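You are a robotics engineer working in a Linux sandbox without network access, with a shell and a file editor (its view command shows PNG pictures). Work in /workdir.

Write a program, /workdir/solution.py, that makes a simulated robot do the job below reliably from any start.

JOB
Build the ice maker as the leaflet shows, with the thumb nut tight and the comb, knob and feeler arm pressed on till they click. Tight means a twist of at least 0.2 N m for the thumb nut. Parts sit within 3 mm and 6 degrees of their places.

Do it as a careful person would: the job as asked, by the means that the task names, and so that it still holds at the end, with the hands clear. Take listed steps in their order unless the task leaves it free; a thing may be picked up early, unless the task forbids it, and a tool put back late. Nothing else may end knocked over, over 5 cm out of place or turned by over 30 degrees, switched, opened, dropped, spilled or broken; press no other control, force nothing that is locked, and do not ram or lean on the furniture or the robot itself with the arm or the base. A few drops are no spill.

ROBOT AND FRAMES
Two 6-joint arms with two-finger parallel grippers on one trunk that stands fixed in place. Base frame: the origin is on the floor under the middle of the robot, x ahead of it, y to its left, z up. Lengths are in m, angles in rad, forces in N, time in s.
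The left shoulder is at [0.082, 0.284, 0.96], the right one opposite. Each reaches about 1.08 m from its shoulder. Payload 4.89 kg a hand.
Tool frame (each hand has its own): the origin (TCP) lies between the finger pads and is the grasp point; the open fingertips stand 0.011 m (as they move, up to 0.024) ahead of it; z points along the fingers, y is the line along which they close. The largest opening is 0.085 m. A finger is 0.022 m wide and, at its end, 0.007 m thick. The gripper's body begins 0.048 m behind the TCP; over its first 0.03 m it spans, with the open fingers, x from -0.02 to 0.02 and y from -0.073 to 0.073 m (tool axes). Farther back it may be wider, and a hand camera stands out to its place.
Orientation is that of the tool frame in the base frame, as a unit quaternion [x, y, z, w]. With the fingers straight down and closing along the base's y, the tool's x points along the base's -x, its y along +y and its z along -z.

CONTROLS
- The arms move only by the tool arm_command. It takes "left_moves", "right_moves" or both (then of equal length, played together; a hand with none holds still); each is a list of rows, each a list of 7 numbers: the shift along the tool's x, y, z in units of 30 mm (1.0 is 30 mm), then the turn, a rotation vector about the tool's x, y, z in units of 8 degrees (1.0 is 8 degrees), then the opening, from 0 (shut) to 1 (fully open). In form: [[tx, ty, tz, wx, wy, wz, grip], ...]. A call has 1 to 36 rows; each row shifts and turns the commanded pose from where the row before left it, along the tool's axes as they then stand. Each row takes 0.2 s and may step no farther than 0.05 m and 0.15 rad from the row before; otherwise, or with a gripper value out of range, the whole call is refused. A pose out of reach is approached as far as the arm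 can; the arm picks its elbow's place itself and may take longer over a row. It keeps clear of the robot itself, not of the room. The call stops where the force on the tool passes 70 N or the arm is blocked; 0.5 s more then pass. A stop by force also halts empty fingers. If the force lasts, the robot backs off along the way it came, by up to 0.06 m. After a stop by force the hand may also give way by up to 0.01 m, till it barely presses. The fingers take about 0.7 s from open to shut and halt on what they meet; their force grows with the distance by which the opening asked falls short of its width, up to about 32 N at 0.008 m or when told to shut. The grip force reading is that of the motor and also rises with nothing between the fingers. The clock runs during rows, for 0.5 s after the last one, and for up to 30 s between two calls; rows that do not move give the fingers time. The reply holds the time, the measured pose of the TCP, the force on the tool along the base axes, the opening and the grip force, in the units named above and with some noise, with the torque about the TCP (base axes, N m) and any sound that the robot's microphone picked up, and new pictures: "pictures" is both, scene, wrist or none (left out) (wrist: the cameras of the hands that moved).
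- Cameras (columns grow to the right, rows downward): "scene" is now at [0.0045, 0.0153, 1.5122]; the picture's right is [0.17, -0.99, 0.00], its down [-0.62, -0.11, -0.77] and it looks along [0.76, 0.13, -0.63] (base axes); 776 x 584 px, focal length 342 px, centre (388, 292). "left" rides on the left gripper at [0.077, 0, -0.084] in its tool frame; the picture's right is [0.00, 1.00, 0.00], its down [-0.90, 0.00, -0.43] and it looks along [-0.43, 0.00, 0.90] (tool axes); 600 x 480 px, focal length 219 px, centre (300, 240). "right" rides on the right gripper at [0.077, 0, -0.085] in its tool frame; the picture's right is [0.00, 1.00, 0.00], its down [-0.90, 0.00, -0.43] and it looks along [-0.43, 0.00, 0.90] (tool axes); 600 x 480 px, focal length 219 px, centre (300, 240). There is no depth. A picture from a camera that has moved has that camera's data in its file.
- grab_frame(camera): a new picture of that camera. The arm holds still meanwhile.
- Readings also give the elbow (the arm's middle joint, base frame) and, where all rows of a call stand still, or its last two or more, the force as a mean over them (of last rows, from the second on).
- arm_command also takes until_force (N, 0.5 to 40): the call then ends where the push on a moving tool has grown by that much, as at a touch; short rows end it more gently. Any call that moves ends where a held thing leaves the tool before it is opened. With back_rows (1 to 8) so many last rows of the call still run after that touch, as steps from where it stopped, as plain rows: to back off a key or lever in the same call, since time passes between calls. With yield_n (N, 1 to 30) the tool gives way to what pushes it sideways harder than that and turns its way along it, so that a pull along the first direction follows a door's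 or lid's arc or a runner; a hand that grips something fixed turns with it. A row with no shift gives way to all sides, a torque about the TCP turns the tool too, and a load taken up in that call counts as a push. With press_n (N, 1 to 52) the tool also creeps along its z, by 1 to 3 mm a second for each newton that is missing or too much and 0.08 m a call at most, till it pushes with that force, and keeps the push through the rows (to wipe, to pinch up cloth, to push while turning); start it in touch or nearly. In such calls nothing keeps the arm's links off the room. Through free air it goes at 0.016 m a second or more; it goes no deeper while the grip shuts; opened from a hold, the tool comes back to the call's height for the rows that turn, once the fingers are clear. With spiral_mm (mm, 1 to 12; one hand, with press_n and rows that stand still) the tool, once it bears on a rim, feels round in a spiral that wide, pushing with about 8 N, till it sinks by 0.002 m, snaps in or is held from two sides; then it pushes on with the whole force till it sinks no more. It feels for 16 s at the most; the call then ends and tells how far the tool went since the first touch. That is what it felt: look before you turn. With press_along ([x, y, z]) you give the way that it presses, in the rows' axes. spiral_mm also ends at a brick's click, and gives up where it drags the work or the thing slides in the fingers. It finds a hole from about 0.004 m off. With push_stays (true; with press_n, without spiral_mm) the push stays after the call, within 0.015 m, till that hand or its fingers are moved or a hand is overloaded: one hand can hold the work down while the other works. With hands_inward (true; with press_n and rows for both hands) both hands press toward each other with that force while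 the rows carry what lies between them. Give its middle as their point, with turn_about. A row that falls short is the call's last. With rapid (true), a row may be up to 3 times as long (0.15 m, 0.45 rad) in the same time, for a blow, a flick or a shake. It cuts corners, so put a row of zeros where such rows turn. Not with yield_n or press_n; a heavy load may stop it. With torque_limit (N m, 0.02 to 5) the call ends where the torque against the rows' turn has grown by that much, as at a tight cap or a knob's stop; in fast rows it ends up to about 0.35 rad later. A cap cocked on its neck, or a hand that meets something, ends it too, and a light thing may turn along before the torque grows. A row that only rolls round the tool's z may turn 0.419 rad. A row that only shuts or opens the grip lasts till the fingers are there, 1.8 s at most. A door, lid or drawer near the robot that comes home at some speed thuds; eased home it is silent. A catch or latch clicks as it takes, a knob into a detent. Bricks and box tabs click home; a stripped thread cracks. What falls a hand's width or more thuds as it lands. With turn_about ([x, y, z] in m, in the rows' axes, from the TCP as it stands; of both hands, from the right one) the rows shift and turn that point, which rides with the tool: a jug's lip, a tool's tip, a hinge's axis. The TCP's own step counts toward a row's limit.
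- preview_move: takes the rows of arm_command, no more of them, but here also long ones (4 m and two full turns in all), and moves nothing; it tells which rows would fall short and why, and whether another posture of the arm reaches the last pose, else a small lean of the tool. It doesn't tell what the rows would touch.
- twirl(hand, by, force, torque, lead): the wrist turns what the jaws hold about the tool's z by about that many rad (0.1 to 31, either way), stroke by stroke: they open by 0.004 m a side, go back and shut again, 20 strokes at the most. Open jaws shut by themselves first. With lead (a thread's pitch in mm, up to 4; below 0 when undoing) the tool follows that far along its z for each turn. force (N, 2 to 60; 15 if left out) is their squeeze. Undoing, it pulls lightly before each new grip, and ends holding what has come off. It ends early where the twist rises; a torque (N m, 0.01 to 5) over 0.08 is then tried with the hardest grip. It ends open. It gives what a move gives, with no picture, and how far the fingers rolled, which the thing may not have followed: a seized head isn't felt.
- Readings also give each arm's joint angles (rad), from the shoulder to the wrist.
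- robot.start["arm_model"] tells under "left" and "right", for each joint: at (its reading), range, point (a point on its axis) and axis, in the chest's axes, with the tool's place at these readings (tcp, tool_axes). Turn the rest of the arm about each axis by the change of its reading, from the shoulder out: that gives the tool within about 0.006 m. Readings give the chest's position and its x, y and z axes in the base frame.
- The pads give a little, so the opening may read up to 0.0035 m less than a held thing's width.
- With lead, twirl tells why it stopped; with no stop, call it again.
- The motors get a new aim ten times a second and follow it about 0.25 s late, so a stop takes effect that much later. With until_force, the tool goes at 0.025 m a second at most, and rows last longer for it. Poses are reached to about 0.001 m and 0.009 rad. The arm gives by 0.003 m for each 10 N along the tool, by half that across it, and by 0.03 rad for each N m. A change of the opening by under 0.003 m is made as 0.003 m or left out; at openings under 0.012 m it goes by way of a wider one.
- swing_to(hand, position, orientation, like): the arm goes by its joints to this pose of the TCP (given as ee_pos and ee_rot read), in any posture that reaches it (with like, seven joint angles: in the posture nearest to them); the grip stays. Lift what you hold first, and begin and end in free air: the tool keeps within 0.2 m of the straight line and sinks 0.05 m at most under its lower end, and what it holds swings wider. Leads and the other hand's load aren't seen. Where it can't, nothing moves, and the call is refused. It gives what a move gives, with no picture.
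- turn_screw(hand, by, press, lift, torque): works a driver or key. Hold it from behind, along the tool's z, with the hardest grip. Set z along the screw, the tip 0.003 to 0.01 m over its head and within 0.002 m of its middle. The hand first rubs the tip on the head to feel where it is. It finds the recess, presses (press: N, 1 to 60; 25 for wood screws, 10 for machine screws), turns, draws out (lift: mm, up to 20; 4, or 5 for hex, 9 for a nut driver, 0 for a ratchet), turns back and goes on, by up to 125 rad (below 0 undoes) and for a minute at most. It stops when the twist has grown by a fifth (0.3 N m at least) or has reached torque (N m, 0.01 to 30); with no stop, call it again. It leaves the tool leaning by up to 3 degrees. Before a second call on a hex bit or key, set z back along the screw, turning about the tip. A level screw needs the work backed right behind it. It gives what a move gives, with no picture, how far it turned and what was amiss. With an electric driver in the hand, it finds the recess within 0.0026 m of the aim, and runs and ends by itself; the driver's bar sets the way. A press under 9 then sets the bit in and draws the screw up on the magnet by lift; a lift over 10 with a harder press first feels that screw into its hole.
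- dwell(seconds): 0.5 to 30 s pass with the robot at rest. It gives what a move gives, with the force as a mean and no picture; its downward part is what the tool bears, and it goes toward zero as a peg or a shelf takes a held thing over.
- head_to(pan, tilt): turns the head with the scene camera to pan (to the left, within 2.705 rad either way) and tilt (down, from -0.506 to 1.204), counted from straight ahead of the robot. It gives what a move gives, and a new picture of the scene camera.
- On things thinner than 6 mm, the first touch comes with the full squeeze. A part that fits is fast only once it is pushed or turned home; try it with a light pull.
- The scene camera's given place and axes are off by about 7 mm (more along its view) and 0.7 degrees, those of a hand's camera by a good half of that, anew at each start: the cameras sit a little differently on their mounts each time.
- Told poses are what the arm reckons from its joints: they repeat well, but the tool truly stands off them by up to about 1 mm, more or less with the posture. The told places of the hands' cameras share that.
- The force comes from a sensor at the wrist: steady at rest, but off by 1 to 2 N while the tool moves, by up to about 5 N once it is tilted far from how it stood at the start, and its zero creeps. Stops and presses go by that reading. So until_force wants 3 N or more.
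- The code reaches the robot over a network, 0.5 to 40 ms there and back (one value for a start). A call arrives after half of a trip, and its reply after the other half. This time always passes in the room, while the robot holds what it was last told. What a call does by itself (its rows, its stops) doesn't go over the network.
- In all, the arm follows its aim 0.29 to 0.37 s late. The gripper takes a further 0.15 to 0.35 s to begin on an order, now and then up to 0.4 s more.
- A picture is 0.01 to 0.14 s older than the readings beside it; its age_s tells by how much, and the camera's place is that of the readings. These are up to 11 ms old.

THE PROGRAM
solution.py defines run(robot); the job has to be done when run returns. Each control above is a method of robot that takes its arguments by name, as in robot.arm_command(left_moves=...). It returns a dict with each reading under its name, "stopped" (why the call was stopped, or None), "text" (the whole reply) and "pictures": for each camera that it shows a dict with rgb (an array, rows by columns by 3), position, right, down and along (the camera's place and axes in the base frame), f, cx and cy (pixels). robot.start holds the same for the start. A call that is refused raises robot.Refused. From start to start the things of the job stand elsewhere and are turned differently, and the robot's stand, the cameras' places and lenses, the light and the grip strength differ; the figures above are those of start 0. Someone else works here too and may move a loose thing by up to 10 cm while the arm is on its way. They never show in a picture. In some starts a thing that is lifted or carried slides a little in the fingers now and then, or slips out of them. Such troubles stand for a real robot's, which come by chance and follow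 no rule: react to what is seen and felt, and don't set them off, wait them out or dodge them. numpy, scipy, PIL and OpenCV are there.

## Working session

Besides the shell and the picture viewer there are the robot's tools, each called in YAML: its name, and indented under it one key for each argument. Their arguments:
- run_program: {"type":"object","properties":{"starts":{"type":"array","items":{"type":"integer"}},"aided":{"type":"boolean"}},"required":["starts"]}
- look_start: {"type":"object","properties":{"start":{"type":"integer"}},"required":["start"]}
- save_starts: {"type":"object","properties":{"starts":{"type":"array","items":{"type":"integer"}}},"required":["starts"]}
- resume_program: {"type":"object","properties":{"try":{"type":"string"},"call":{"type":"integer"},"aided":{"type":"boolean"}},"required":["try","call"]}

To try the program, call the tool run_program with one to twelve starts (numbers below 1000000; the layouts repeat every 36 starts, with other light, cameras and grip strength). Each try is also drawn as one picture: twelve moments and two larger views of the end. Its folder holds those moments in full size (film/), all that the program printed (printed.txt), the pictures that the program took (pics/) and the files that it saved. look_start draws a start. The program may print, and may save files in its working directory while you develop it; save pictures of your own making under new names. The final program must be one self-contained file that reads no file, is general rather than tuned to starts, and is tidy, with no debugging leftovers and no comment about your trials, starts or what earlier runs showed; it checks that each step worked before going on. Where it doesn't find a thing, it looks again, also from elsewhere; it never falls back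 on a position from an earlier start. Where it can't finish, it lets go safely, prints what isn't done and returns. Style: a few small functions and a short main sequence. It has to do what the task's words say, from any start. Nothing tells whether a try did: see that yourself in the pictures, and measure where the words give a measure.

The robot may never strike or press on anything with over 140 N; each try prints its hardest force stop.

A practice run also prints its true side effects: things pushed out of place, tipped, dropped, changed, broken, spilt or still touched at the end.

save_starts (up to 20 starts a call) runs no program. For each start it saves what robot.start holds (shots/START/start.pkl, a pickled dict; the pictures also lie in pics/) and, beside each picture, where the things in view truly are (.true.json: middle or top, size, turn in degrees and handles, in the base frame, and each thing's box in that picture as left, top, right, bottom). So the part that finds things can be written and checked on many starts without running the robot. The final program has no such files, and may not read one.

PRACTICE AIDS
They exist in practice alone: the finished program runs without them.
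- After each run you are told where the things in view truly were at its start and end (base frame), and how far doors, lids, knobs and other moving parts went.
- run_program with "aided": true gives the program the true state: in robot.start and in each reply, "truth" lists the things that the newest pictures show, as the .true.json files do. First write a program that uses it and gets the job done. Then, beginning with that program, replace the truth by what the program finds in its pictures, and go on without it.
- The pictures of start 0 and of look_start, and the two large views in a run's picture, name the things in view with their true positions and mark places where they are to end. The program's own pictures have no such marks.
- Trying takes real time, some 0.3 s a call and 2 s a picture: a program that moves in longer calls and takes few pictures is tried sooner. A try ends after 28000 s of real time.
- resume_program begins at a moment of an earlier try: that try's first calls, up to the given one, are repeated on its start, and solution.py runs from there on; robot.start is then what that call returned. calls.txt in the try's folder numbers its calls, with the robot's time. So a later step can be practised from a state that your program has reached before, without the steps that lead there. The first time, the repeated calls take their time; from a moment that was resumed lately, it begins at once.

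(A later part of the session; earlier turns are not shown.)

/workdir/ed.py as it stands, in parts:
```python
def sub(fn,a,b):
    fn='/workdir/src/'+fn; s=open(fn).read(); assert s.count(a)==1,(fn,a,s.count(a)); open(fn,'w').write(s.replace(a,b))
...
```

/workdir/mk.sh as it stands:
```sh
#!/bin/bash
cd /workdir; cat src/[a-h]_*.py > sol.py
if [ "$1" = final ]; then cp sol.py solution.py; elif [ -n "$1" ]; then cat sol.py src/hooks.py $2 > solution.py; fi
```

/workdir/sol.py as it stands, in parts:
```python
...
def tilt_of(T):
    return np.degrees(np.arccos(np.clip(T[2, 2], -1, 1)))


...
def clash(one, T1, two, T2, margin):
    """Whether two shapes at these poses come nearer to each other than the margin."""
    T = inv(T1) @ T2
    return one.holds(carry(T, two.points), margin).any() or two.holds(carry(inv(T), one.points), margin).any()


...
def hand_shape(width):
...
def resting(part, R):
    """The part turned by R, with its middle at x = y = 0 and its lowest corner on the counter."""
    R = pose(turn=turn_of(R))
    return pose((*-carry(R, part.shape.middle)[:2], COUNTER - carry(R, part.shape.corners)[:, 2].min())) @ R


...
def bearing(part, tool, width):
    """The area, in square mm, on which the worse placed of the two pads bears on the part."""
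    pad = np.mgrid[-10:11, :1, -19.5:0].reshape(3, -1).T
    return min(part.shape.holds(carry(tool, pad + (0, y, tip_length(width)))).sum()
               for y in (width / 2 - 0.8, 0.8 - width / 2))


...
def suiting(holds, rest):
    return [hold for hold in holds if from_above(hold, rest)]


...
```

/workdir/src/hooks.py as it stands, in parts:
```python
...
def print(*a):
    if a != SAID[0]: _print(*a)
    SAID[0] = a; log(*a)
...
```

```bash
cd /workdir && sed -n 870,1443p solution.py
```

```text
LEANS = (0, 10, -10, 20, -20, 30, -30)
NEARLY_UPRIGHT, NEARLY_SIDEWAYS = 22, 125       # tilts from which a part tips on by itself


@dataclass
class Hold:
    """One way for one arm to hold a part."""
    arm: Arm
    tool: np.ndarray    # in the part's frame
    width: float
    opening: float
    cost: float


def twins(part, T):
    """The poses in which the part looks the same as at T."""
    return [T @ flat(yaw=yaw) for yaw in range(0, 360, part.period or 30)]


def holds_of(part, arms, leans=(0,), grips=None):
    for arm, (rank, (x, y, z, yaw, width)), flip, lean in product(
            arms, enumerate(grips or part.grips), (0, 180), leans):
        tips = flat(x, y, z + 9 * abs(np.sin(np.radians(lean))), yaw + flip + 90)
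        tool = backed(tips @ DOWN @ pose(turn=(0, lean, 0)), tip_length(width))
        opening = min(85, width + part.play)
        if not (lean and clash(hand_shape(round(opening)), tool, part.shape, np.eye(4), 0.5)):
            yield Hold(arm, tool, width, opening, 150 * (part.period == 360 and rank > 0))


def bearing(part, tool, width):
    """The area, in square mm, on which the worse placed of the two pads bears on the part."""
    pad = np.mgrid[-10:11, :1, -19.5:0].reshape(3, -1).T
    return min(part.shape.holds(carry(tool, pad + (0, y, tip_length(width)))).sum()
               for y in (width / 2 - 0.8, 0.8 - width / 2))


@cache
def odd_holds(part, arm):
    """Holds from all sides, for a part that has fallen over or is hard to get at."""
    holds, play = [], min(8, part.play)
    for (x, y, z, yaw, width), lean, aside, depth in product(
            part.pinches, range(0, 360, 10), (0, 4, -4, 8, -8), (9, 5, 2)):
        line = pose((x, y, z), (90, 0, 0) if yaw is None else (0, 0, yaw + 90))
        tool = line @ pose(turn=(0, lean, 0)) @ pose((aside, 0, depth - tip_length(width)))
        if bearing(part, tool, width) > 10 and not clash(hand_shape(round(width + play)), tool, part.shape, np.eye(4), 1):
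            cost = 400 - 15 * depth + 8 * abs(aside)
            holds += [Hold(arm, tool @ flat(yaw=flip), width, width + play, cost) for flip in (0, 180)]
    return holds


def hold_in(arm):
    return Hold(arm, inv(arm.held), arm.width, min(85, arm.width + arm.load.play), 0)


def in_reach(hold, T, rise=25):
    return all(hold.arm.reaches(backed(T @ hold.tool, by)) for by in (0, rise))


def strain(hold, T):
    """Grows as the hand leans or turns its camera away from the robot, and as the arm reaches out."""
    tool = T @ hold.tool
    return abs(hold.arm.angles(tool)[2]) + max(0, 60 - hold.arm.posture(tool)[0]) + 8 * lean_of(tool)


def has_room(hold, T, things, margin=2.4):
    bodies = hand_shape(round(hold.opening)), BULK
    return not any(clash(body, T @ hold.tool, *thing, margin) for body in bodies for thing in things)


def from_above(hold, T):
    """Whether the hand comes down steeply enough and stays off the counter."""
    tool = T @ hold.tool
    bodies = hand_shape(round(hold.width)), hand_shape(round(hold.opening)), BULK
    return lean_of(tool) < 56 and all(carry(tool, body.corners)[:, 2].min() > COUNTER + 0.3 for body in bodies)


def suiting(holds, rest):
    return [hold for hold in holds if from_above(hold, rest)]


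def tipped(part, T, tilt):
    """The part resting at this tilt, toward the same side as at T."""
    side = flat(yaw=np.degrees(np.arctan2(*T[2, :2])))
    return resting(part, T @ inv(side) @ pose(turn=(tilt - tilt_of(T), 0, 0)) @ side)


def landed(part, T):
    """How the part comes to lie when it is let go of at T."""
    tilt = {NEARLY_UPRIGHT: 0, NEARLY_SIDEWAYS: 90}.get(round(tilt_of(T)), tilt_of(T))
    return flat(*middle_of(part, T)) @ tipped(part, T, tilt)


def between(T1, T2, count=5):
    move = inv(T1) @ T2
    return [T1 @ pose(s * move[:3, 3], s * turn_of(move)) for s in np.linspace(0, 1, count)]


class Layout:
    """Where the things are, and what follows from that for the arms."""

    def __init__(self, arms):
        self.arms = arms
        self.where = {}     # poses of the mold and of the loose parts
        self.built = {}     # poses of the parts that are in, in the mold's frame
        self.area = None    # outline of the patch of counter on which the kit was laid out
        self.back = np.inf  # the x beyond which tall things may stand
        self.misses = []    # tool poses at which a grip has failed

    def around(self, part=None, T=None):
        """The other things, given this pose of one of them; what is built goes with the mold."""
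        poses = self.where | ({} if T is None else {part: T})
        poses |= {other: poses[MOLD] @ seat for other, seat in self.built.items()}
        poses |= {arm.load: arm.tool @ arm.held for arm in self.arms if arm.load}
        return [(other.shape, S) for other, S in poses.items() if other is not part]

    def mark_area(self):
        corners = np.vstack([carry(T, shape.corners) for shape, T in self.around()])[:, :2]
        front = corners * (0, 1) + (corners[:, 0].min(), 0)
        self.area = ConvexHull(np.vstack([corners, front]))
        self.back = middle_of(MOLD, self.where[MOLD])[0] + 110

    def on_area(self, part, T):
        sides = self.area.equations
        return (carry(T, part.shape.corners)[:, :2] @ sides[:, :2].T + sides[:, 2]).max() < 6

    def can_take(self, hold, part, T):
        """Whether the hand gets there, with camera and wrist clear of what stands behind the kit."""
        tool = T @ hold.tool
        return (from_above(hold, T) and (tool @ MOUNT)[0, 3] < self.back
                and (tool[0, 2] > -0.2 or backed(tool, 380)[0, 3] < self.back - 40)
                and in_reach(hold, T) and has_room(hold, T, self.around(part, T)))

    def missed(self, tool):
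        offs = (inv(miss) @ tool for miss in self.misses)
        return any(norm(off[:3, 3]) < 3 and abs(off.diagonal()).min() > 0.98 for off in offs)

    def takes(self, part, holds):
        """Those of the holds with which the part can be taken as it lies, the best first."""
        T = self.where[part]
        return sorted((hold for hold in holds if self.can_take(hold, part, T) and not self.missed(T @ hold.tool)),
                      key=lambda hold: hold.cost + strain(hold, T))

    def puts(self, part, holds, M, margin=0.2):
        """The holds with which the part goes into a mold at M, each with the seat that suits it best."""
        maker, found = [(MOLD.shape, np.eye(4)), *((p.shape, T) for p, T in self.built.items())], []
        for hold in holds:
            seats = [seat for seat in twins(part, pose(part.place))
                     if in_reach(hold, M @ seat, part.entry + 6)]
            seat = min(seats, key=lambda seat: strain(hold, M @ seat), default=None)
            if seats and has_room(hold, seat, maker, margin):
                found.append((hold, seat))
        return found

    def direct_way(self, part):
        def cost(way):
            return way[0].cost + strain(way[0], self.where[part]) + strain(way[0], self.where[MOLD] @ way[1])
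        holds = self.takes(part, holds_of(part, self.arms)) if tilt_of(self.where[part]) < 15 else ()
        return min(self.puts(part, holds, self.where[MOLD]), key=cost, default=None)

    def hemmed_in(self, part, T, M):
        """Whether the part would be struck as the mold goes to M, or be out of grasp beside it."""
        finished = [(MOLD.shape, M)] + [(other.shape, M @ pose(other.place)) for other in STEPS]
        path = between(self.where[MOLD], M)[1:] if M is not self.where[MOLD] else ()
        return (any(clash(MOLD.shape, P, part.shape, T, 10) for P in path)
                or not any(has_room(hold, T, finished, 5) for hold in holds_of(part, self.arms[:1])))

    def free_spots(self, part, rest, T, M):
        """Poses of the part, the way up that rest has, with room all round; the nearest to T first."""
        grid = np.mgrid[500:1000:20, -660:660:20].reshape(2, -1).T
        grid = grid[np.argsort(norm(grid - middle_of(part, T), axis=1))]
        for margin, xy, turn in product((20, 8), grid, sorted(range(-180, 180, 30), key=abs)):
            S = flat(*xy, 0, yaw_of(T) + turn) @ rest
            if (self.on_area(part, S) and not any(clash(part.shape, S, *thing, margin) for thing in self.around(part))
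                    and not (tilt_of(rest) < 1 and self.hemmed_in(part, S, M))):
                yield S

    def stages(self, part, M):
        """Ways up to set the part down in, each with holds to get it there and holds to go on with."""
        T, upright = self.where[part], resting(part, np.eye(4))
        puts = [hold for hold, _ in self.puts(part, holds_of(part, self.arms), M)]
        yield upright, self.takes(part, holds_of(part, self.arms, LEANS)), puts
        holds = [hold for arm in self.arms for hold in odd_holds(part, arm)]
        takes = self.takes(part, holds)
        yield upright, takes, puts
        if tilt_of(T) > 50:
            yield tipped(part, T, NEARLY_UPRIGHT), takes, puts
            sides = rests_at(part, product((90, NEARLY_SIDEWAYS), range(0, 360, 90)))
            for rest in (resting(part, T), *sides):
                yield rest, takes, suiting(holds, upright) + suiting(holds, tipped(part, rest, NEARLY_UPRIGHT))
            yield resting(part, T), takes, [hold for rest in sides if tilt_of(T) > 135 for hold in suiting(holds, rest)]

    def relay(self, part, M):
        """A hold and a spot to set the part down at, on its way into a mold at M."""
        for rest, takes, onward in self.stages(part, M):
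            takes, onward = suiting(takes, rest)[:40], suiting(onward, landed(part, rest))[:200]
            for S in self.free_spots(part, rest, self.where[part], M) if takes and onward else ():
                after = landed(part, S)
                if any(in_reach(hold, after, 50) and self.can_take(hold, part, after) for hold in onward):
                    for hold in takes:
                        if self.can_take(hold, part, S):
                            return hold, S
        self.misses.clear()
        raise Astray(part, self.where[part], "cannot be taken as it lies")

    def arms_for(self, part, M):
        over = M @ flat(*part.place) @ flat(*part.grips[0][:2], part.grips[0][2] + part.entry + 30) @ DOWN
        return [arm for arm in self.arms if arm.posture(over)[0] > 12]

    def in_the_way(self, M):
        return [part for part, T in self.where.items() if part is not MOLD and self.hemmed_in(part, T, M)]

    def mold_spot(self):
        """The handiest pose of the mold in which an upright hand reaches all its empty places."""
        M, todo = self.where[MOLD], [part for part in STEPS if part not in self.built]
        if all(self.arms_for(part, M) for part in todo):
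            return M
        takers = {part: {hold.arm for hold in self.takes(part, holds_of(part, self.arms))}
                  for part in todo if part in self.where}
        spots = []
        for x, y in product(range(-160, 1, 10), range(-100, 101, 10)):
            S = pose((x, y, 0)) @ M
            arms = {part: set(self.arms_for(part, S)) for part in todo}
            if all(arms.values()) and self.on_area(MOLD, pose((20, 0, 0)) @ S):
                spots.append((np.hypot(x, y) + 15 * sum(not arms[p] & takers[p] for p in takers), S))
        if not spots:
            raise Mishap("there is no room to draw the mold nearer")
        spots.sort(key=lambda spot: spot[0])
        return min(spots[:60], key=lambda spot: spot[0] + 25 * len(self.in_the_way(spot[1])))[1]


# ---------------------------------------------------------------- the work

OUTLOOKS = (((820, 400, 0), (760, 270, 0), (830, 130, 0)),      # x, y and yaw of the left hand
            ((720, 500, 30), (830, 300, -40), (700, 90, 0)))
SNUG = (1, 0.2, 0.6, 0.3, 0.6, 0.3)     # how far a part may be off its grip, in the tool's axes
SLIDES = grid_of_moves(x=np.arange(-8, 8.1, 0.8), z=range(-4, 10), tip=range(-16, 17))
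PIVOTS = grid_of_moves(yaw=np.arange(-25, 25, 0.5))


class Bench(Layout):
    def park(self, arm):
        if arm.tool[1, 3] * arm.sign < 460:
            arm.go(*arm.way_up(), flat(520, 480 * arm.sign, 1080) @ DOWN)

    def travel(self, arm, goal):
        """Brings the hand over the goal; it turns well short of what stands behind the kit."""
        for other in self.arms:
            if other is not arm:
                self.park(other)
        way = [*arm.way_up(), arm.lifted(goal)]
        if abs(arm.angles(arm.tool)[2] - arm.angles(goal)[2]) > 20:
            way[2:2] = [pose((min(0, self.back - 110 - T[0, 3]), 0, 0)) @ T for T in way[1:]]
        arm.go(*way)

    def survey(self):
        """Looks over the counter, from further places as long as something is missing."""
        views, missing = [], sorted((MOLD, *STEPS), key=lambda part: -len(part.shape.points))
        for outlooks in OUTLOOKS:
            for arm, (x, y, yaw) in product(self.arms, outlooks):
                self.travel(arm, arm.stretched(flat(x, y * arm.sign, 1075, yaw * arm.sign) @ DOWN))
                views.append(arm.look())
            chart = Chart(views, (520, -660), (1060, 700))
            for part in missing:
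                if found := detect(part, chart, self.around):
                    self.where[part] = found[0]
            missing = [part for part in missing if part not in self.where]
            if not missing:
                break
        if MOLD in missing:
            raise Mishap("the mold is not to be seen")
        self.mark_area()

    def look_round(self, place, height):
        """Pictures of a place on the counter from three sides, from this height or as near to it as is free."""
        arm, views = min(self.arms, key=lambda arm: -place[1] * arm.sign), []
        arm.opening = 85
        for yaw in (0, 60, -60):
            tool = flat(*place, COUNTER + height, yaw) @ pose((height / 4, 0, 0)) @ DOWN
            tool[0, 3] = min(tool[0, 3], self.back - 65)
            while any(clash(hand_shape(85), arm.stretched(tool), *thing, 15) for thing in self.around()):
                tool = raised(tool, 10)
            self.travel(arm, arm.stretched(tool))
            arm.move(arm.stretched(tool), until_force=5)
            views.append(arm.look())
        return views

    def search(self, part, place, height, reach):
        """Pictures of a place, and the poses in which they show the part within reach of it."""
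        views, fallen = self.look_round(place, height), part is not MOLD
        chart = Chart(views, place - reach, place + reach, self.around(part) if fallen else ())
        return views, detect(part, chart, self.around, fallen)

    def confirm(self, part, T):
        """Takes a close look at what seems to be the part; tells whether it is."""
        self.where[part] = T
        views, found = self.search(part, middle_of(part, T), 65, part.shape.size.max() / 2 + 45)
        if found and likeness(part.shape, found[0], views, self.around(part, found[0])) > part.plain + 0.12:
            self.where[part] = settled(part, found[0])
            return True
        if part is not MOLD:
            del self.where[part]
        return False

    def hunt(self, part, near):
        """Looks for a thing, first near the given pose and then all over the counter."""
        self.built.pop(part, None)
        near = self.where.get(part, near)
        seat = min(twins(part, pose(part.place)), key=lambda seat: abs(yaw_of(inv(self.where[MOLD] @ seat) @ near)))
        start, low, high = middle_of(part, near), self.area.min_bound[1], self.area.max_bound[1]
        places = [np.array((self.back - 160, y)) for y in np.linspace(low + 50, high - 50, 4)]
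        for place in (start, *sorted(places, key=lambda place: norm(place - start))):
            views, found = self.search(part, place, 150, 220)
            rival = likeness(part.shape, found[0], views, self.around(part)) - 0.07 if found else 0
            if part is not MOLD and self.in_seat(part, seat, views, part.proud) > max(part.plain, rival):
                self.where.pop(part, None)
                self.built[part] = seat
                return
            if any(self.confirm(part, T) for T in apart(part, found)[:3]):
                return
        raise Mishap(f"the {part.name} is not to be seen")

    def sight(self, part, view):
        """Brings the pose of a thing on the counter up to date; tells whether it has been moved."""
        def like(T):
            return likeness(part.shape, T, [view], self.around(part, T))

        before = self.where[part]
        T = refine(part.shape, settled(part, before), [view], self.around(part))
        if like(T) < (0.6 if part is MOLD else 0.73) and lies_flat(part, before):
            middle = middle_of(part, before)
            found = detect(part, Chart([view], middle - 210, middle + 210), self.around)
            if found and like(found[0]) > like(T) + 0.05:
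                T = found[0]
        if like(T) < part.plain - 0.05:
            raise Astray(part, before, "is not where it was")
        self.where[part] = T if part.period == 360 else T @ flat(yaw=yaw_of(inv(T) @ before))
        return gap_between(part, before, T) > 8

    def expect(self, part, view):
        if self.sight(part, view):
            raise Moved(f"the {part.name} has been moved")

    def pick(self, part, hold):
        arm = hold.arm
        arm.opening = 85
        self.travel(arm, self.where[part] @ hold.tool)
        self.expect(part, arm.look())
        clear = min(35, tip_length(hold.width) + 6 - carry(inv(hold.tool), part.shape.corners)[:, 2].min())
        arm.opening = hold.opening
        arm.go(backed(self.where[part] @ hold.tool, clear))
        self.expect(part, arm.look())
        T = settled(part, self.where[part])
        arm.settle(backed(T @ hold.tool, clear))
        blocked = arm.move(T @ hold.tool, step=3, until_force=5) and norm((T @ hold.tool - arm.tool)[:3, 3]) > 2
        if not blocked:
            arm.set_opening(0)
        if blocked or abs(arm.width - hold.width) > 2:
            self.misses.append(T @ hold.tool)
            raise Astray(part, T, "could not be gripped properly")
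        off = inv(arm.tool) @ T @ hold.tool
        arm.load, arm.held = part, pose(off[:3, 3] * (1, 0, 1), turn_of(off) * (0, 1, 0)) @ inv(hold.tool)
        if part is not MOLD:
            del self.where[part]

    def measure(self, arm):
        """Finds how the load sits in the fingers; returns the picture that it took for that."""
        view, part = arm.look(), arm.load
        x, z, tip = SLIDES[:, 0, 3], SLIDES[:, 2, 3], SLIDES[:, 0, 2]
        doubts = 0.035 * abs(x) + np.maximum(0.012 * z, -0.035 * z) + (0.7 if part.period == 360 else 1.7) * abs(tip)
        T = refine(part.shape, view.tool @ arm.held, [view], self.around(part),
                   SLIDES, SNUG, backed(view.tool, -20), doubts)
        turned = aligned(part, T, [view], self.around(part))
        arm.held = inv(view.tool) @ turned
        if abs(yaw_of(inv(T) @ turned)) > 20:
            raise Mishap(f"the {part.name} has turned in the fingers")
        return view

    def set_down(self, arm, spot):
        part = arm.load
        self.travel(arm, spot @ inv(arm.held))
        self.measure(arm)
        arm.lower(spot, 6)
        self.where[part] = landed(part, spot)
        arm.let_go(min(8, part.play))

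    def shift(self, part, M):
        """Takes a part and sets it down elsewhere; one that had fallen over is then looked at anew."""
        hold, spot = self.relay(part, M)
        fallen = not lies_flat(part, self.where[part])
        self.pick(part, hold)
        self.set_down(hold.arm, spot)
        if fallen and not self.confirm(part, self.where[part]):
            raise Astray(part, spot, "is not where it was set down")

    def make_room(self):
        """Draws the mold into reach, if need be, and clears away what would be in its way."""
        M = self.mold_spot()
        for part in self.in_the_way(M):
            self.shift(part, M)
        if M is not self.where[MOLD]:
            holds = [hold for hold in self.takes(MOLD, holds_of(MOLD, self.arms, LEANS))
                     if self.can_take(hold, MOLD, M)]
            if not holds:
                raise Mishap("the mold is out of reach")
            arm = holds[0].arm
            self.pick(MOLD, holds[0])
            arm.go(raised(M, 0.5) @ inv(arm.held), step=8)
            self.where[MOLD] = arm.tool @ arm.held
            arm.let_go(MOLD.play)
            self.sight(MOLD, arm.look())

    def insert(self, arm):
        """Lowers the load into its place, feeling for it if need be; returns its seat."""
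        part = arm.load
        for _ in range(4):
            ways = self.puts(part, [hold_in(arm)], self.where[MOLD], -1.5)
            if not ways:
                raise Mishap(f"the {part.name} cannot be put in as it is held")
            seat = ways[0][1]
            self.travel(arm, self.where[MOLD] @ seat @ inv(arm.held))
            if self.sight(MOLD, self.measure(arm)):
                continue
            arm.go(raised(self.where[MOLD] @ seat, part.entry + 5) @ inv(arm.held), step=15)
            if self.sight(MOLD, self.measure(arm)):
                continue
            goal, limit = self.where[MOLD] @ seat, part.proud + part.slack
            arm.lower(goal, part.entry + 3)
            if arm.height_over(goal) > limit:
                self.measure(arm)
            if arm.height_over(goal) > limit:
                arm.command(np.zeros((4, 6)), press_n=9, spiral_mm=3)
            if arm.height_over(goal) <= limit:
                return seat
        raise Astray(part, self.where[MOLD], "does not go in")

    def put_in(self, part):
        if part not in self.where:
            raise Astray(part, self.where[MOLD], "has not been seen")
        self.make_room()
        for _ in range(4):
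            if not self.direct_way(part):
                self.shift(part, self.where[MOLD])
        way = self.direct_way(part)
        if not way:
            raise Mishap(f"the {part.name} is not to hand")
        arm = way[0].arm
        self.pick(part, way[0])
        for each in self.arms:
            each.clicked = False
        self.built[part] = self.insert(arm)
        arm.let_go(part.play)
        self.inspect(arm, part, part.proud)

    def in_seat(self, part, seat, views, proud):
        """How well the pictures show the part in its place."""
        goal, others = raised(self.where[MOLD] @ seat, proud), self.around(part)
        T = aligned(part, fit(part.shape, goal, views, (1, 1, 0.5, 0.5, 0.5, 2), others), views, others)
        return likeness(part.shape, T, views, others) * (abs(yaw_of(inv(goal) @ T)) < 5)

    def inspect(self, arm, part, proud=0):
        arm.set_opening(85)
        view = arm.look()
        self.sight(MOLD, view)
        if self.in_seat(part, self.built[part], [view], proud) < part.plain:
            raise Astray(part, self.where[MOLD] @ self.built[part], "is not seen in its place")

    def reach_for(self, part, grips):
        """Brings a hand over a part that is on the mold; returns the arm and the tool's goal."""
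        ways = self.puts(part, holds_of(part, self.arms, grips=grips), self.where[MOLD])
        if not ways:
            raise Mishap(f"the {part.name} is out of reach")
        hold, seat = min(ways, key=lambda way: strain(way[0], self.where[MOLD] @ way[1])
                         + norm((self.where[MOLD] @ way[1] - way[0].arm.tool)[:3, 3]))
        self.travel(hold.arm, self.where[MOLD] @ seat @ hold.tool)
        self.expect(MOLD, hold.arm.look())
        return hold.arm, self.where[MOLD] @ seat @ hold.tool

    def clicked(self):
        return any(arm.clicked for arm in self.arms)

    def press(self, part):
        """Presses a part home with the shut fingertips."""
        arm, hover = self.reach_for(part, [(0, 0, part.shape.corners[:, 2].max() + 6, 0, 0)])
        arm.set_opening(0)
        arm.lower(raised(hover, -6), 8)
        for force in (15, 25, 35, 50):
            if not self.clicked():
                arm.command(np.zeros((8, 6)), press_n=force)
        arm.move(raised(arm.tool, 15))
        arm.go(*arm.way_up(), step=15)
        if not self.clicked():
            raise Mishap(f"the {part.name} has not clicked")
        self.inspect(arm, part)

    def tighten(self, part):
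        """Runs the nut down its stud till the twist tells that it is tight."""
        arm, grip = self.reach_for(part, [(0, 0, 4 + part.proud, 0, 24.7)])
        arm.set_opening(34)
        arm.settle(raised(grip, 15))
        arm.settle(grip)
        for _ in range(5):
            if arm.note(arm.robot.twirl(hand=arm.side, by=31, lead=0.8, torque=0.25))["stopped"]:
                break
        arm.set_opening(0)
        tight = "torque" in str(arm.command([(0, 0, 0, 0, 0, 0.25)] * 15, torque_limit=0.25)["stopped"])
        arm.let_go(12)
        view, M = arm.look(), self.where[MOLD]
        self.where[MOLD] = refine(MOLD.shape, M, [view], self.around(MOLD), PIVOTS, about=M @ pose(part.place))
        self.sight(MOLD, view)
        if not tight:
            raise Mishap(f"the {part.name} does not get tight")

    def free_hands(self):
        """Sets down what the hands hold, and opens them."""
        for arm in self.arms:
            part = arm.load
            if part in STEPS:
                T, hold = arm.tool @ arm.held, hold_in(arm)
                rests = resting(part, np.eye(4)), tipped(part, T, NEARLY_UPRIGHT), resting(part, T)
                spot = next((S for rest in rests if from_above(hold, rest)
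                             for S in self.free_spots(part, rest, T, self.where[MOLD])
                             if self.can_take(hold, part, S)), None)
                if spot is None:
                    raise Mishap(f"there is no room to set the {part.name} down")
                self.set_down(arm, spot)
            elif arm.opening < 85:
                arm.let_go(8)
            arm.set_opening(85)

    def fit_part(self, part):
        """One step of the leaflet."""
        if part not in self.built:
            self.put_in(part)
        if part in CLICKING:
            self.press(part)
        if part is NUT:
            self.tighten(part)

    def persist(self, part, tries=12):
        """Does a step; after a mishap it frees the hands, finds what is astray and tries again."""
        trouble, astray = None, []
        for _ in range(tries):
            try:
                if trouble:
                    self.free_hands()
                while astray:
                    self.hunt(astray[-1].part, astray[-1].near)
                    astray.pop()
                return self.fit_part(part)
            except Mishap as mishap:
                print(f"Trouble: {mishap}.")
                trouble = mishap
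                if isinstance(mishap, Astray):
                    astray.append(mishap)
                elif not isinstance(mishap, Moved):
                    astray.append(Astray(MOLD, self.where[MOLD], "may have been pushed"))
        raise trouble


def run(robot):
    bench = Bench([Arm(robot, side) for side in ("left", "right")])
    todo = list(STEPS)
    try:
        bench.survey()
        while todo:
            bench.persist(todo[0])
            todo.pop(0)
    except (Mishap, robot.Refused) as trouble:
        print(f"Gave up: {trouble}. Not done: {', '.join(part.name for part in todo)}.")
    with suppress(Mishap, robot.Refused):
        bench.free_hands()
        for arm in bench.arms:
            bench.park(arm)
```

```bash
cd /workdir && awk 'length>118 {print FILENAME": "FNR": "length}' src/[a-h]_*.py; python -m pyflakes sol.py 2>&1 | head; cat src/hooks.py; cat ed.py; cat m2.py; cat empty.py
```

```text
src/f_plan.py: 49: 122
src/f_plan.py: 194: 120
python3.13: No module named pyflakes


# ======================================================================= DEV HOOKS
import pickle, time, sys
np.set_printoptions(suppress=True, linewidth=220, precision=2)
LOGF = open('log.txt', 'w'); NV = [0]; NCALL = [-2]; LAST = [None]
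_print = print
def log(*a): _print(*a, file=LOGF, flush=True)
SAID = [None]
def print(*a):
    if a != SAID[0]: _print(*a)
    SAID[0] = a; log(*a)
def show(T): return None if T is None else np.r_[T[:3, 3], turn_of(T)].round(2)
KNOWN = ('stopped', 'text', 'time', 'pictures', 'truth', 'arm_model')
_note = Arm.note
def note(self, r):
    _note(self, r); NCALL[0] += 1; LAST[0] = r
    extra = {k: v for k, v in r.items() if k not in KNOWN and not k.startswith(('left', 'right', 'chest', 'head', 'stopped'))}
    log('    %d' % NCALL[0], self.side[0], r['time'], self.tool[:3, 3].round(1), self.angles(self.tool).round(1), 'w%.1f/%.0f' % (self.width, r[self.side + '_grasp_force']), 'F', self.force, 'T', r[self.side + '_torque'], (r["stopped"] or "")[:110], extra or "")
    return r
Arm.note = note
_vinit = View.__init__
def vinit(self, picture, tcp, mount, width):
    _vinit(self, picture, tcp, mount, width); self.n = NV[0]; NV[0] += 1
    p = dict(picture); p['rgb'] = cv2.imencode('.png', p['rgb'])[1]; p['truth'] = (LAST[0] or {}).get('truth')
    with open('views%d.pkl' % (self.n // 60), 'ab') as f: pickle.dump((p, np.array(tcp), mount, width), f)
    log('  view', self.n)
View.__init__ = vinit
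def spy(owner, name, before=None, after=None):
    fn = getattr(owner, name) if owner else globals()[name]
    def wrapped(*a, **k):
        if before: before(*a, **k)
        r = fn(*a, **k)
        if after: after(r, *a, **k)
        return r
    setattr(owner, name, wrapped) if owner else globals().__setitem__(name, wrapped)
def nm(a): return [x.name if isinstance(x, Part) else x.side if isinstance(x, Arm) else (x.arm.side, x.cost, show(x.tool)) if isinstance(x, Hold) else show(x) if isinstance(x, np.ndarray) else repr(x) for x in a]
for n_ in ('survey', 'put_in', 'pick', 'set_down', 'insert', 'press', 'tighten', 'free_hands', 'hunt', 'shift'):
    spy(Bench, n_, lambda self, *a, n_=n_, **k: log('==' + n_, NCALL[0], *nm(a)))
STATE = {}
def snap(self, *a, **k):
    STATE[NCALL[0]] = dict(where={p.name: T for p, T in self.where.items()}, built={p.name: T for p, T in self.built.items()}, area=None if self.area is None else self.area.points, back=self.back,
                           arms=[(a.mount, a.opening, a.load and a.load.name, a.held) for a in self.arms])
    pickle.dump(STATE, open('state.pkl', 'wb'))
for n_ in ('put_in', 'press', 'tighten', 'free_hands', 'insert', 'survey'): spy(Bench, n_, snap)
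spy(None, 'detect', after=lambda r, part, *a, **k: log(' detect', part.name, len(r), *[(show(T), round(tilt_of(T))) for T in r[:1]]))
B4 = [None, None]
def sight_after(r, self, part, view):
    T = self.where[part]; log(' sight', part.name, round(merit_of(part, T, [view], self.around(part)), 2), 'd', show(inv(B4[0]) @ T), show(T))
    with open('sight.pkl', 'ab') as f: pickle.dump((view.n, part.name, B4[0], T, [(NAME[s], S) for s, S in self.around(part)]), f)
NAME = {p.shape: p.name for p in (MOLD, *STEPS)}
spy(Bench, 'sight', lambda self, part, *a: B4.__setitem__(0, self.where[part]), sight_after)
def measure_after(r, self, arm):
    shape, T = arm.load.shape, r.tool @ arm.held; a = pose((0, 0, 20))
    log(' held', arm.load.name, round(likeness(shape, T, [r], self.around(arm.load)), 2), 'd', show(inv(a) @ arm.held @ inv(B4[1]) @ a), show(T))
    with open('held.pkl', 'ab') as f: pickle.dump((r.n, arm.load.name, B4[1], arm.held, [(NAME[s], S) for s, S in self.around(arm.load)]), f)
spy(Bench, 'measure', lambda self, arm: B4.__setitem__(1, arm.held), measure_after)
spy(Arm, 'lower', after=lambda r, self, goal, *a: log(' lowered', self.load and self.load.name, round(self.height_over(goal), 2), show(inv(goal) @ self.tool @ self.held)))

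spy(Bench, 'in_seat', after=lambda r, self, part, seat, views, proud: log(' in_seat', part.name, round(float(r), 2), len(views)))
spy(Bench, 'hunt', snap)
def sub(fn,a,b):
    fn='/workdir/src/'+fn; s=open(fn).read(); assert s.count(a)==1,(fn,a,s.count(a)); open(fn,'w').write(s.replace(a,b))
def cut(fn,a,b,new):
    fn='/workdir/src/'+fn; s=open(fn).read(); i=s.index(a); j=s.index(b,i) if b else len(s); open(fn,'w').write(s[:i]+new+s[j:])
import glob,re
for fn in sorted(glob.glob('runs/*/log.txt')):
    t=open(fn).read()
    for m in re.finditer(r'==tighten(.*?)(?===put_in|\Z)',t,re.S):
        b=m.group(1); y=[float(x.split()[-1]) for x in re.findall(r'sight mold.*\[([^\]]*)\]\n',b)]
        tw=re.findall(r"torque asked for \{'fingers rolled': ([\d.]+), 'strokes': (\d+)",b)
        T=re.findall(r'w[\d.]+/(\d\d) F \[[^\]]*\] T \[[^,]*,[^,]*, ([-\d.]+)\]',b)
        if len(y)>1: print(fn.split('/')[1],'turn %.1f'%(y[-1]-y[0]),tw,T)
```

```bash
cd /workdir && python - <<'E'
from ed import *
sub('f_plan.py','''        if bearing(part, tool, width) > 10 and not clash(hand_shape(round(width + play)), tool, part.shape, np.eye(4), 1):
''','''        hand = hand_shape(round(width + play))
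        if bearing(part, tool, width) > 10 and not clash(hand, tool, part.shape, np.eye(4), 1):
''')
sub('f_plan.py','''            yield resting(part, T), takes, [hold for rest in sides if tilt_of(T) > 135 for hold in suiting(holds, rest)]
''','''            if tilt_of(T) > 135:
                yield resting(part, T), takes, [hold for rest in sides for hold in suiting(holds, rest)]
''')
E
./mk.sh dev empty.py; python - <<'E'
import ast,re,collections
s=open('/workdir/sol.py').read(); t=ast.parse(s)
names=collections.Counter(re.findall(r'[A-Za-z_]\w*',s))
for n in ast.walk(t):
    if isinstance(n,(ast.FunctionDef,ast.ClassDef)) and names[n.name]<2: print('unused',n.name)
    if isinstance(n,ast.Assign):
        for x in ast.walk(n.targets[0]):
            if isinstance(x,ast.Name) and names[x.id]<2: print('unused var',x.id)
    if isinstance(n,(ast.Import,ast.ImportFrom)):
        for a in n.names:
            if names[a.asname or a.name]<2: print('imp',a.name)
    if isinstance(n,ast.FunctionDef):
        used={x.id for x in ast.walk(n) if isinstance(x,ast.Name) and isinstance(x.ctx,ast.Load)}
        for a in n.args.args:
            if a.arg not in used and a.arg!='self': print('arg',n.name,a.arg)
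        for x in ast.walk(n):
            if isinstance(x,ast.Name) and isinstance(x.ctx,ast.Store) and x.id not in used and x.id!='_': print('loc',n.name,x.id)
print(max(len(l) for l in s.splitlines()))
E
```

```text
unused run
118
```

run_program:
  starts: [122,123,124,125]

```text
start 122: the program ran to its end; ended at 687 s after 288 calls; force stops 0; side effects: none; picture: runs/050_start122/film.png
truly, at the start (base frame, m): ejector rake middle [0.67, 0.43, 0.9], turned 141.0 degrees; fill cup middle [0.651, 0.225, 0.908], turned -44.0 degrees; mold thermostat middle [0.869, 0.235, 0.893], turned 107.0 degrees; drive module middle [0.773, -0.095, 0.91], turned -122.0 degrees; head cover middle [0.772, -0.222, 0.905], turned -119.0 degrees; stripper comb middle [0.673, 0.324, 0.893], turned 4.0 degrees; thumb nut middle [0.836, -0.046, 0.893], turned -119.0 degrees; size knob middle [0.678, -0.053, 0.892], turned 68.0 degrees; feeler arm middle [0.622, 0.068, 0.894], turned 131.0 degrees; bread roll middle [0.87, 0.56, 0.908]; ice mold middle [0.774, 0.12, 0.926], turned -90.0 degrees
truly, at the end (base frame, m): ejector rake middle [0.785, 0.129, 0.934], turned -90.0 degrees; fill cup middle [0.785, 0.23, 0.928], turned -90.0 degrees; head cover middle [0.785, 0.019, 0.931], turned -90.0 degrees; stripper comb middle [0.758, 0.135, 0.922], turned -90.0 degrees; thumb nut middle [0.823, 0.019, 0.96], turned 160.0 degrees; size knob middle [0.776, 0.017, 0.959], turned 72.0 degrees; feeler arm middle [0.718, 0.105, 0.92], turned -90.0 degrees; bread roll middle [0.87, 0.56, 0.908]; start relay middle [0.943, -0.552, 1.025], turned -90.0 degrees; door switch middle [0.939, -0.554, 0.966], turned -89.0 degrees
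truly, parts that move: relay drawer slides from 0 (shut) to 110 (open) mm: 0 at the start, 0 to 0 on the way, 0 at the end; door switch drawer slides from 0 (shut) to 110 (open) mm: 0 at the start, 0 to 0 on the way, 0 at the end; union drawer slides from 0 (shut) to 110 (open) mm: 0 at the start, 0 to 0 on the way, 0 at the end; overload drawer slides from 0 (shut) to 110 (open) mm: -0 at the start, -0 to -0 on the way, -0 at the end

start 123: the program ran to its end; ended at 739 s after 317 calls; force stops 0; side effects: none; picture: runs/050_start123/film.png
truly, at the start (base frame, m): ejector rake middle [0.743, 0.022, 0.9], turned -107.0 degrees; fill cup middle [0.717, -0.123, 0.908], turned -29.0 degrees; mold thermostat middle [0.96, 0.153, 0.893], turned 62.0 degrees; drive module middle [0.854, -0.348, 0.91], turned 3.0 degrees; head cover middle [0.869, -0.473, 0.905], turned -119.0 degrees; stripper comb middle [0.766, 0.253, 0.893], turned -91.0 degrees; thumb nut middle [0.779, -0.351, 0.893], turned 11.0 degrees; size knob middle [0.725, -0.365, 0.892], turned -177.0 degrees; feeler arm middle [0.723, -0.238, 0.894], turned -125.0 degrees
truly, at the end (base frame, m): ejector rake middle [0.846, -0.152, 0.934], turned -90.0 degrees; fill cup middle [0.845, -0.051, 0.928], turned -90.0 degrees; mold thermostat middle [0.81, -0.262, 0.919], turned 90.0 degrees; drive module middle [0.85, -0.26, 0.936], turned -90.0 degrees; head cover middle [0.846, -0.261, 0.931], turned -90.0 degrees; stripper comb middle [0.819, -0.146, 0.922], turned -90.0 degrees; thumb nut middle [0.884, -0.261, 0.96], turned 12.0 degrees; size knob middle [0.838, -0.265, 0.959], turned -172.0 degrees; feeler arm middle [0.779, -0.176, 0.92], turned -90.0 degrees
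truly, parts that move: sandwich press switch turns from -7 (shut) to 7 (open) degrees: -7 at the start, -7 to -7 on the way, -7 at the end; sandwich press plate turns from 0 (shut) to 100 (open) degrees: -0 at the start, -0 to -0 on the way, -0 at the end; union drawer slides from 0 (shut) to 110 (open) mm: 0 at the start, 0 to 0 on the way, 0 at the end; door switch drawer slides from 0 (shut) to 110 (open) mm: 0 at the start, 0 to 0 on the way, 0 at the end

start 124: the program ran to its end; ended at 671 s after 287 calls; force stops 0; side effects: none; picture: runs/050_start124/film.png
truly, at the start (base frame, m): ejector rake middle [0.705, 0.286, 0.9], turned 176.0 degrees; fill cup middle [0.685, 0.205, 0.908], turned 136.0 degrees; mold thermostat middle [0.772, 0.338, 0.893], turned 27.0 degrees; drive module middle [0.668, -0.123, 0.91], turned 105.0 degrees; head cover middle [0.808, -0.291, 0.905], turned -116.0 degrees; stripper comb middle [0.888, 0.264, 0.893], turned 165.0 degrees; thumb nut middle [0.778, -0.104, 0.893], turned -94.0 degrees; size knob middle [0.896, -0.156, 0.892], turned 121.0 degrees; feeler arm middle [0.709, 0.02, 0.894], turned -104.0 degrees
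truly, at the end (base frame, m): ejector rake middle [0.795, 0.068, 0.934], turned -91.0 degrees; fill cup middle [0.796, 0.169, 0.928], turned -90.0 degrees; mold thermostat middle [0.757, -0.042, 0.919], turned 89.0 degrees; drive module middle [0.798, -0.04, 0.936], turned -91.0 degrees; head cover middle [0.793, -0.042, 0.931], turned -91.0 degrees; stripper comb middle [0.768, 0.074, 0.922], turned -90.0 degrees; thumb nut middle [0.832, -0.042, 0.96], turned -176.0 degrees; size knob middle [0.786, -0.045, 0.959], turned 130.0 degrees; feeler arm middle [0.727, 0.044, 0.92], turned -90.0 degrees; bread roll middle [0.92, 0.51, 0.908]
truly, parts that move: sandwich press switch turns from -7 (shut) to 7 (open) degrees: -7 at the start, -7 to -7 on the way, -7 at the end; relay drawer slides from 0 (shut) to 110 (open) mm: 0 at the start, 0 to 0 on the way, 0 at the end; door switch drawer slides from 0 (shut) to 110 (open) mm: 0 at the start, 0 to 0 on the way, 0 at the end; union drawer slides from 0 (shut) to 110 (open) mm: 0 at the start, 0 to 0 on the way, 0 at the end; overload drawer slides from 0 (shut) to 110 (open) mm: -0 at the start, -0 to -0 on the way, -0 at the end

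start 125: the program ran to its end; ended at 3337 s after 930 calls; force stops 0; side effects: none; picture: runs/050_start125/film.png
truly, at the start (base frame, m): ejector rake middle [0.69, 0.284, 0.9], turned -87.0 degrees; fill cup middle [0.823, 0.182, 0.908], turned -102.0 degrees; mold thermostat middle [0.732, 0.184, 0.893], turned -65.0 degrees; drive module middle [0.802, -0.264, 0.91], turned -84.0 degrees; head cover middle [0.773, -0.378, 0.905], turned -74.0 degrees; stripper comb middle [0.642, 0.221, 0.893], turned -85.0 degrees; thumb nut middle [0.746, -0.268, 0.893], turned -99.0 degrees; size knob middle [0.702, -0.229, 0.892], turned -80.0 degrees; feeler arm middle [0.677, -0.139, 0.894], turned -39.0 degrees; ice mold middle [0.824, -0.03, 0.926], turned -90.0 degrees
truly, at the end (base frame, m): ejector rake middle [0.811, -0.022, 0.934], turned -88.0 degrees; fill cup middle [0.808, 0.079, 0.928], turned -88.0 degrees; head cover middle [0.815, -0.132, 0.931], turned -88.0 degrees; stripper comb middle [0.785, -0.017, 0.922], turned -88.0 degrees; thumb nut middle [0.854, -0.131, 0.96], turned -119.0 degrees; size knob middle [0.808, -0.135, 0.959], turned -73.0 degrees; feeler arm middle [0.746, -0.049, 0.92], turned -88.0 degrees; bread roll middle [0.92, 0.41, 0.908]
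truly, parts that move: sandwich press switch turns from -7 (shut) to 7 (open) degrees: -7 at the start, -7 to -7 on the way, -7 at the end; relay drawer slides from 0 (shut) to 110 (open) mm: 0 at the start, 0 to 0 on the way, 0 at the end; door switch drawer slides from 0 (shut) to 110 (open) mm: 0 at the start, 0 to 0 on the way, 0 at the end; union drawer slides from 0 (shut) to 110 (open) mm: 0 at the start, 0 to 0 on the way, 0 at the end
Trouble: the thermostat has been moved.
Trouble: the head cover has slipped out of the fingers.
Trouble: the head cover could not be gripped properly.
Trouble: the head cover is not to be seen.
Trouble: the head cover could not be gripped properly.
Trouble: the head cover is not to be seen.
Trouble: the head cover could not be gripped properly.
Trouble: the head cover is not to be seen.
Trouble: the head cover could not be gripped properly.
Trouble: the head cover is not to be seen.
```

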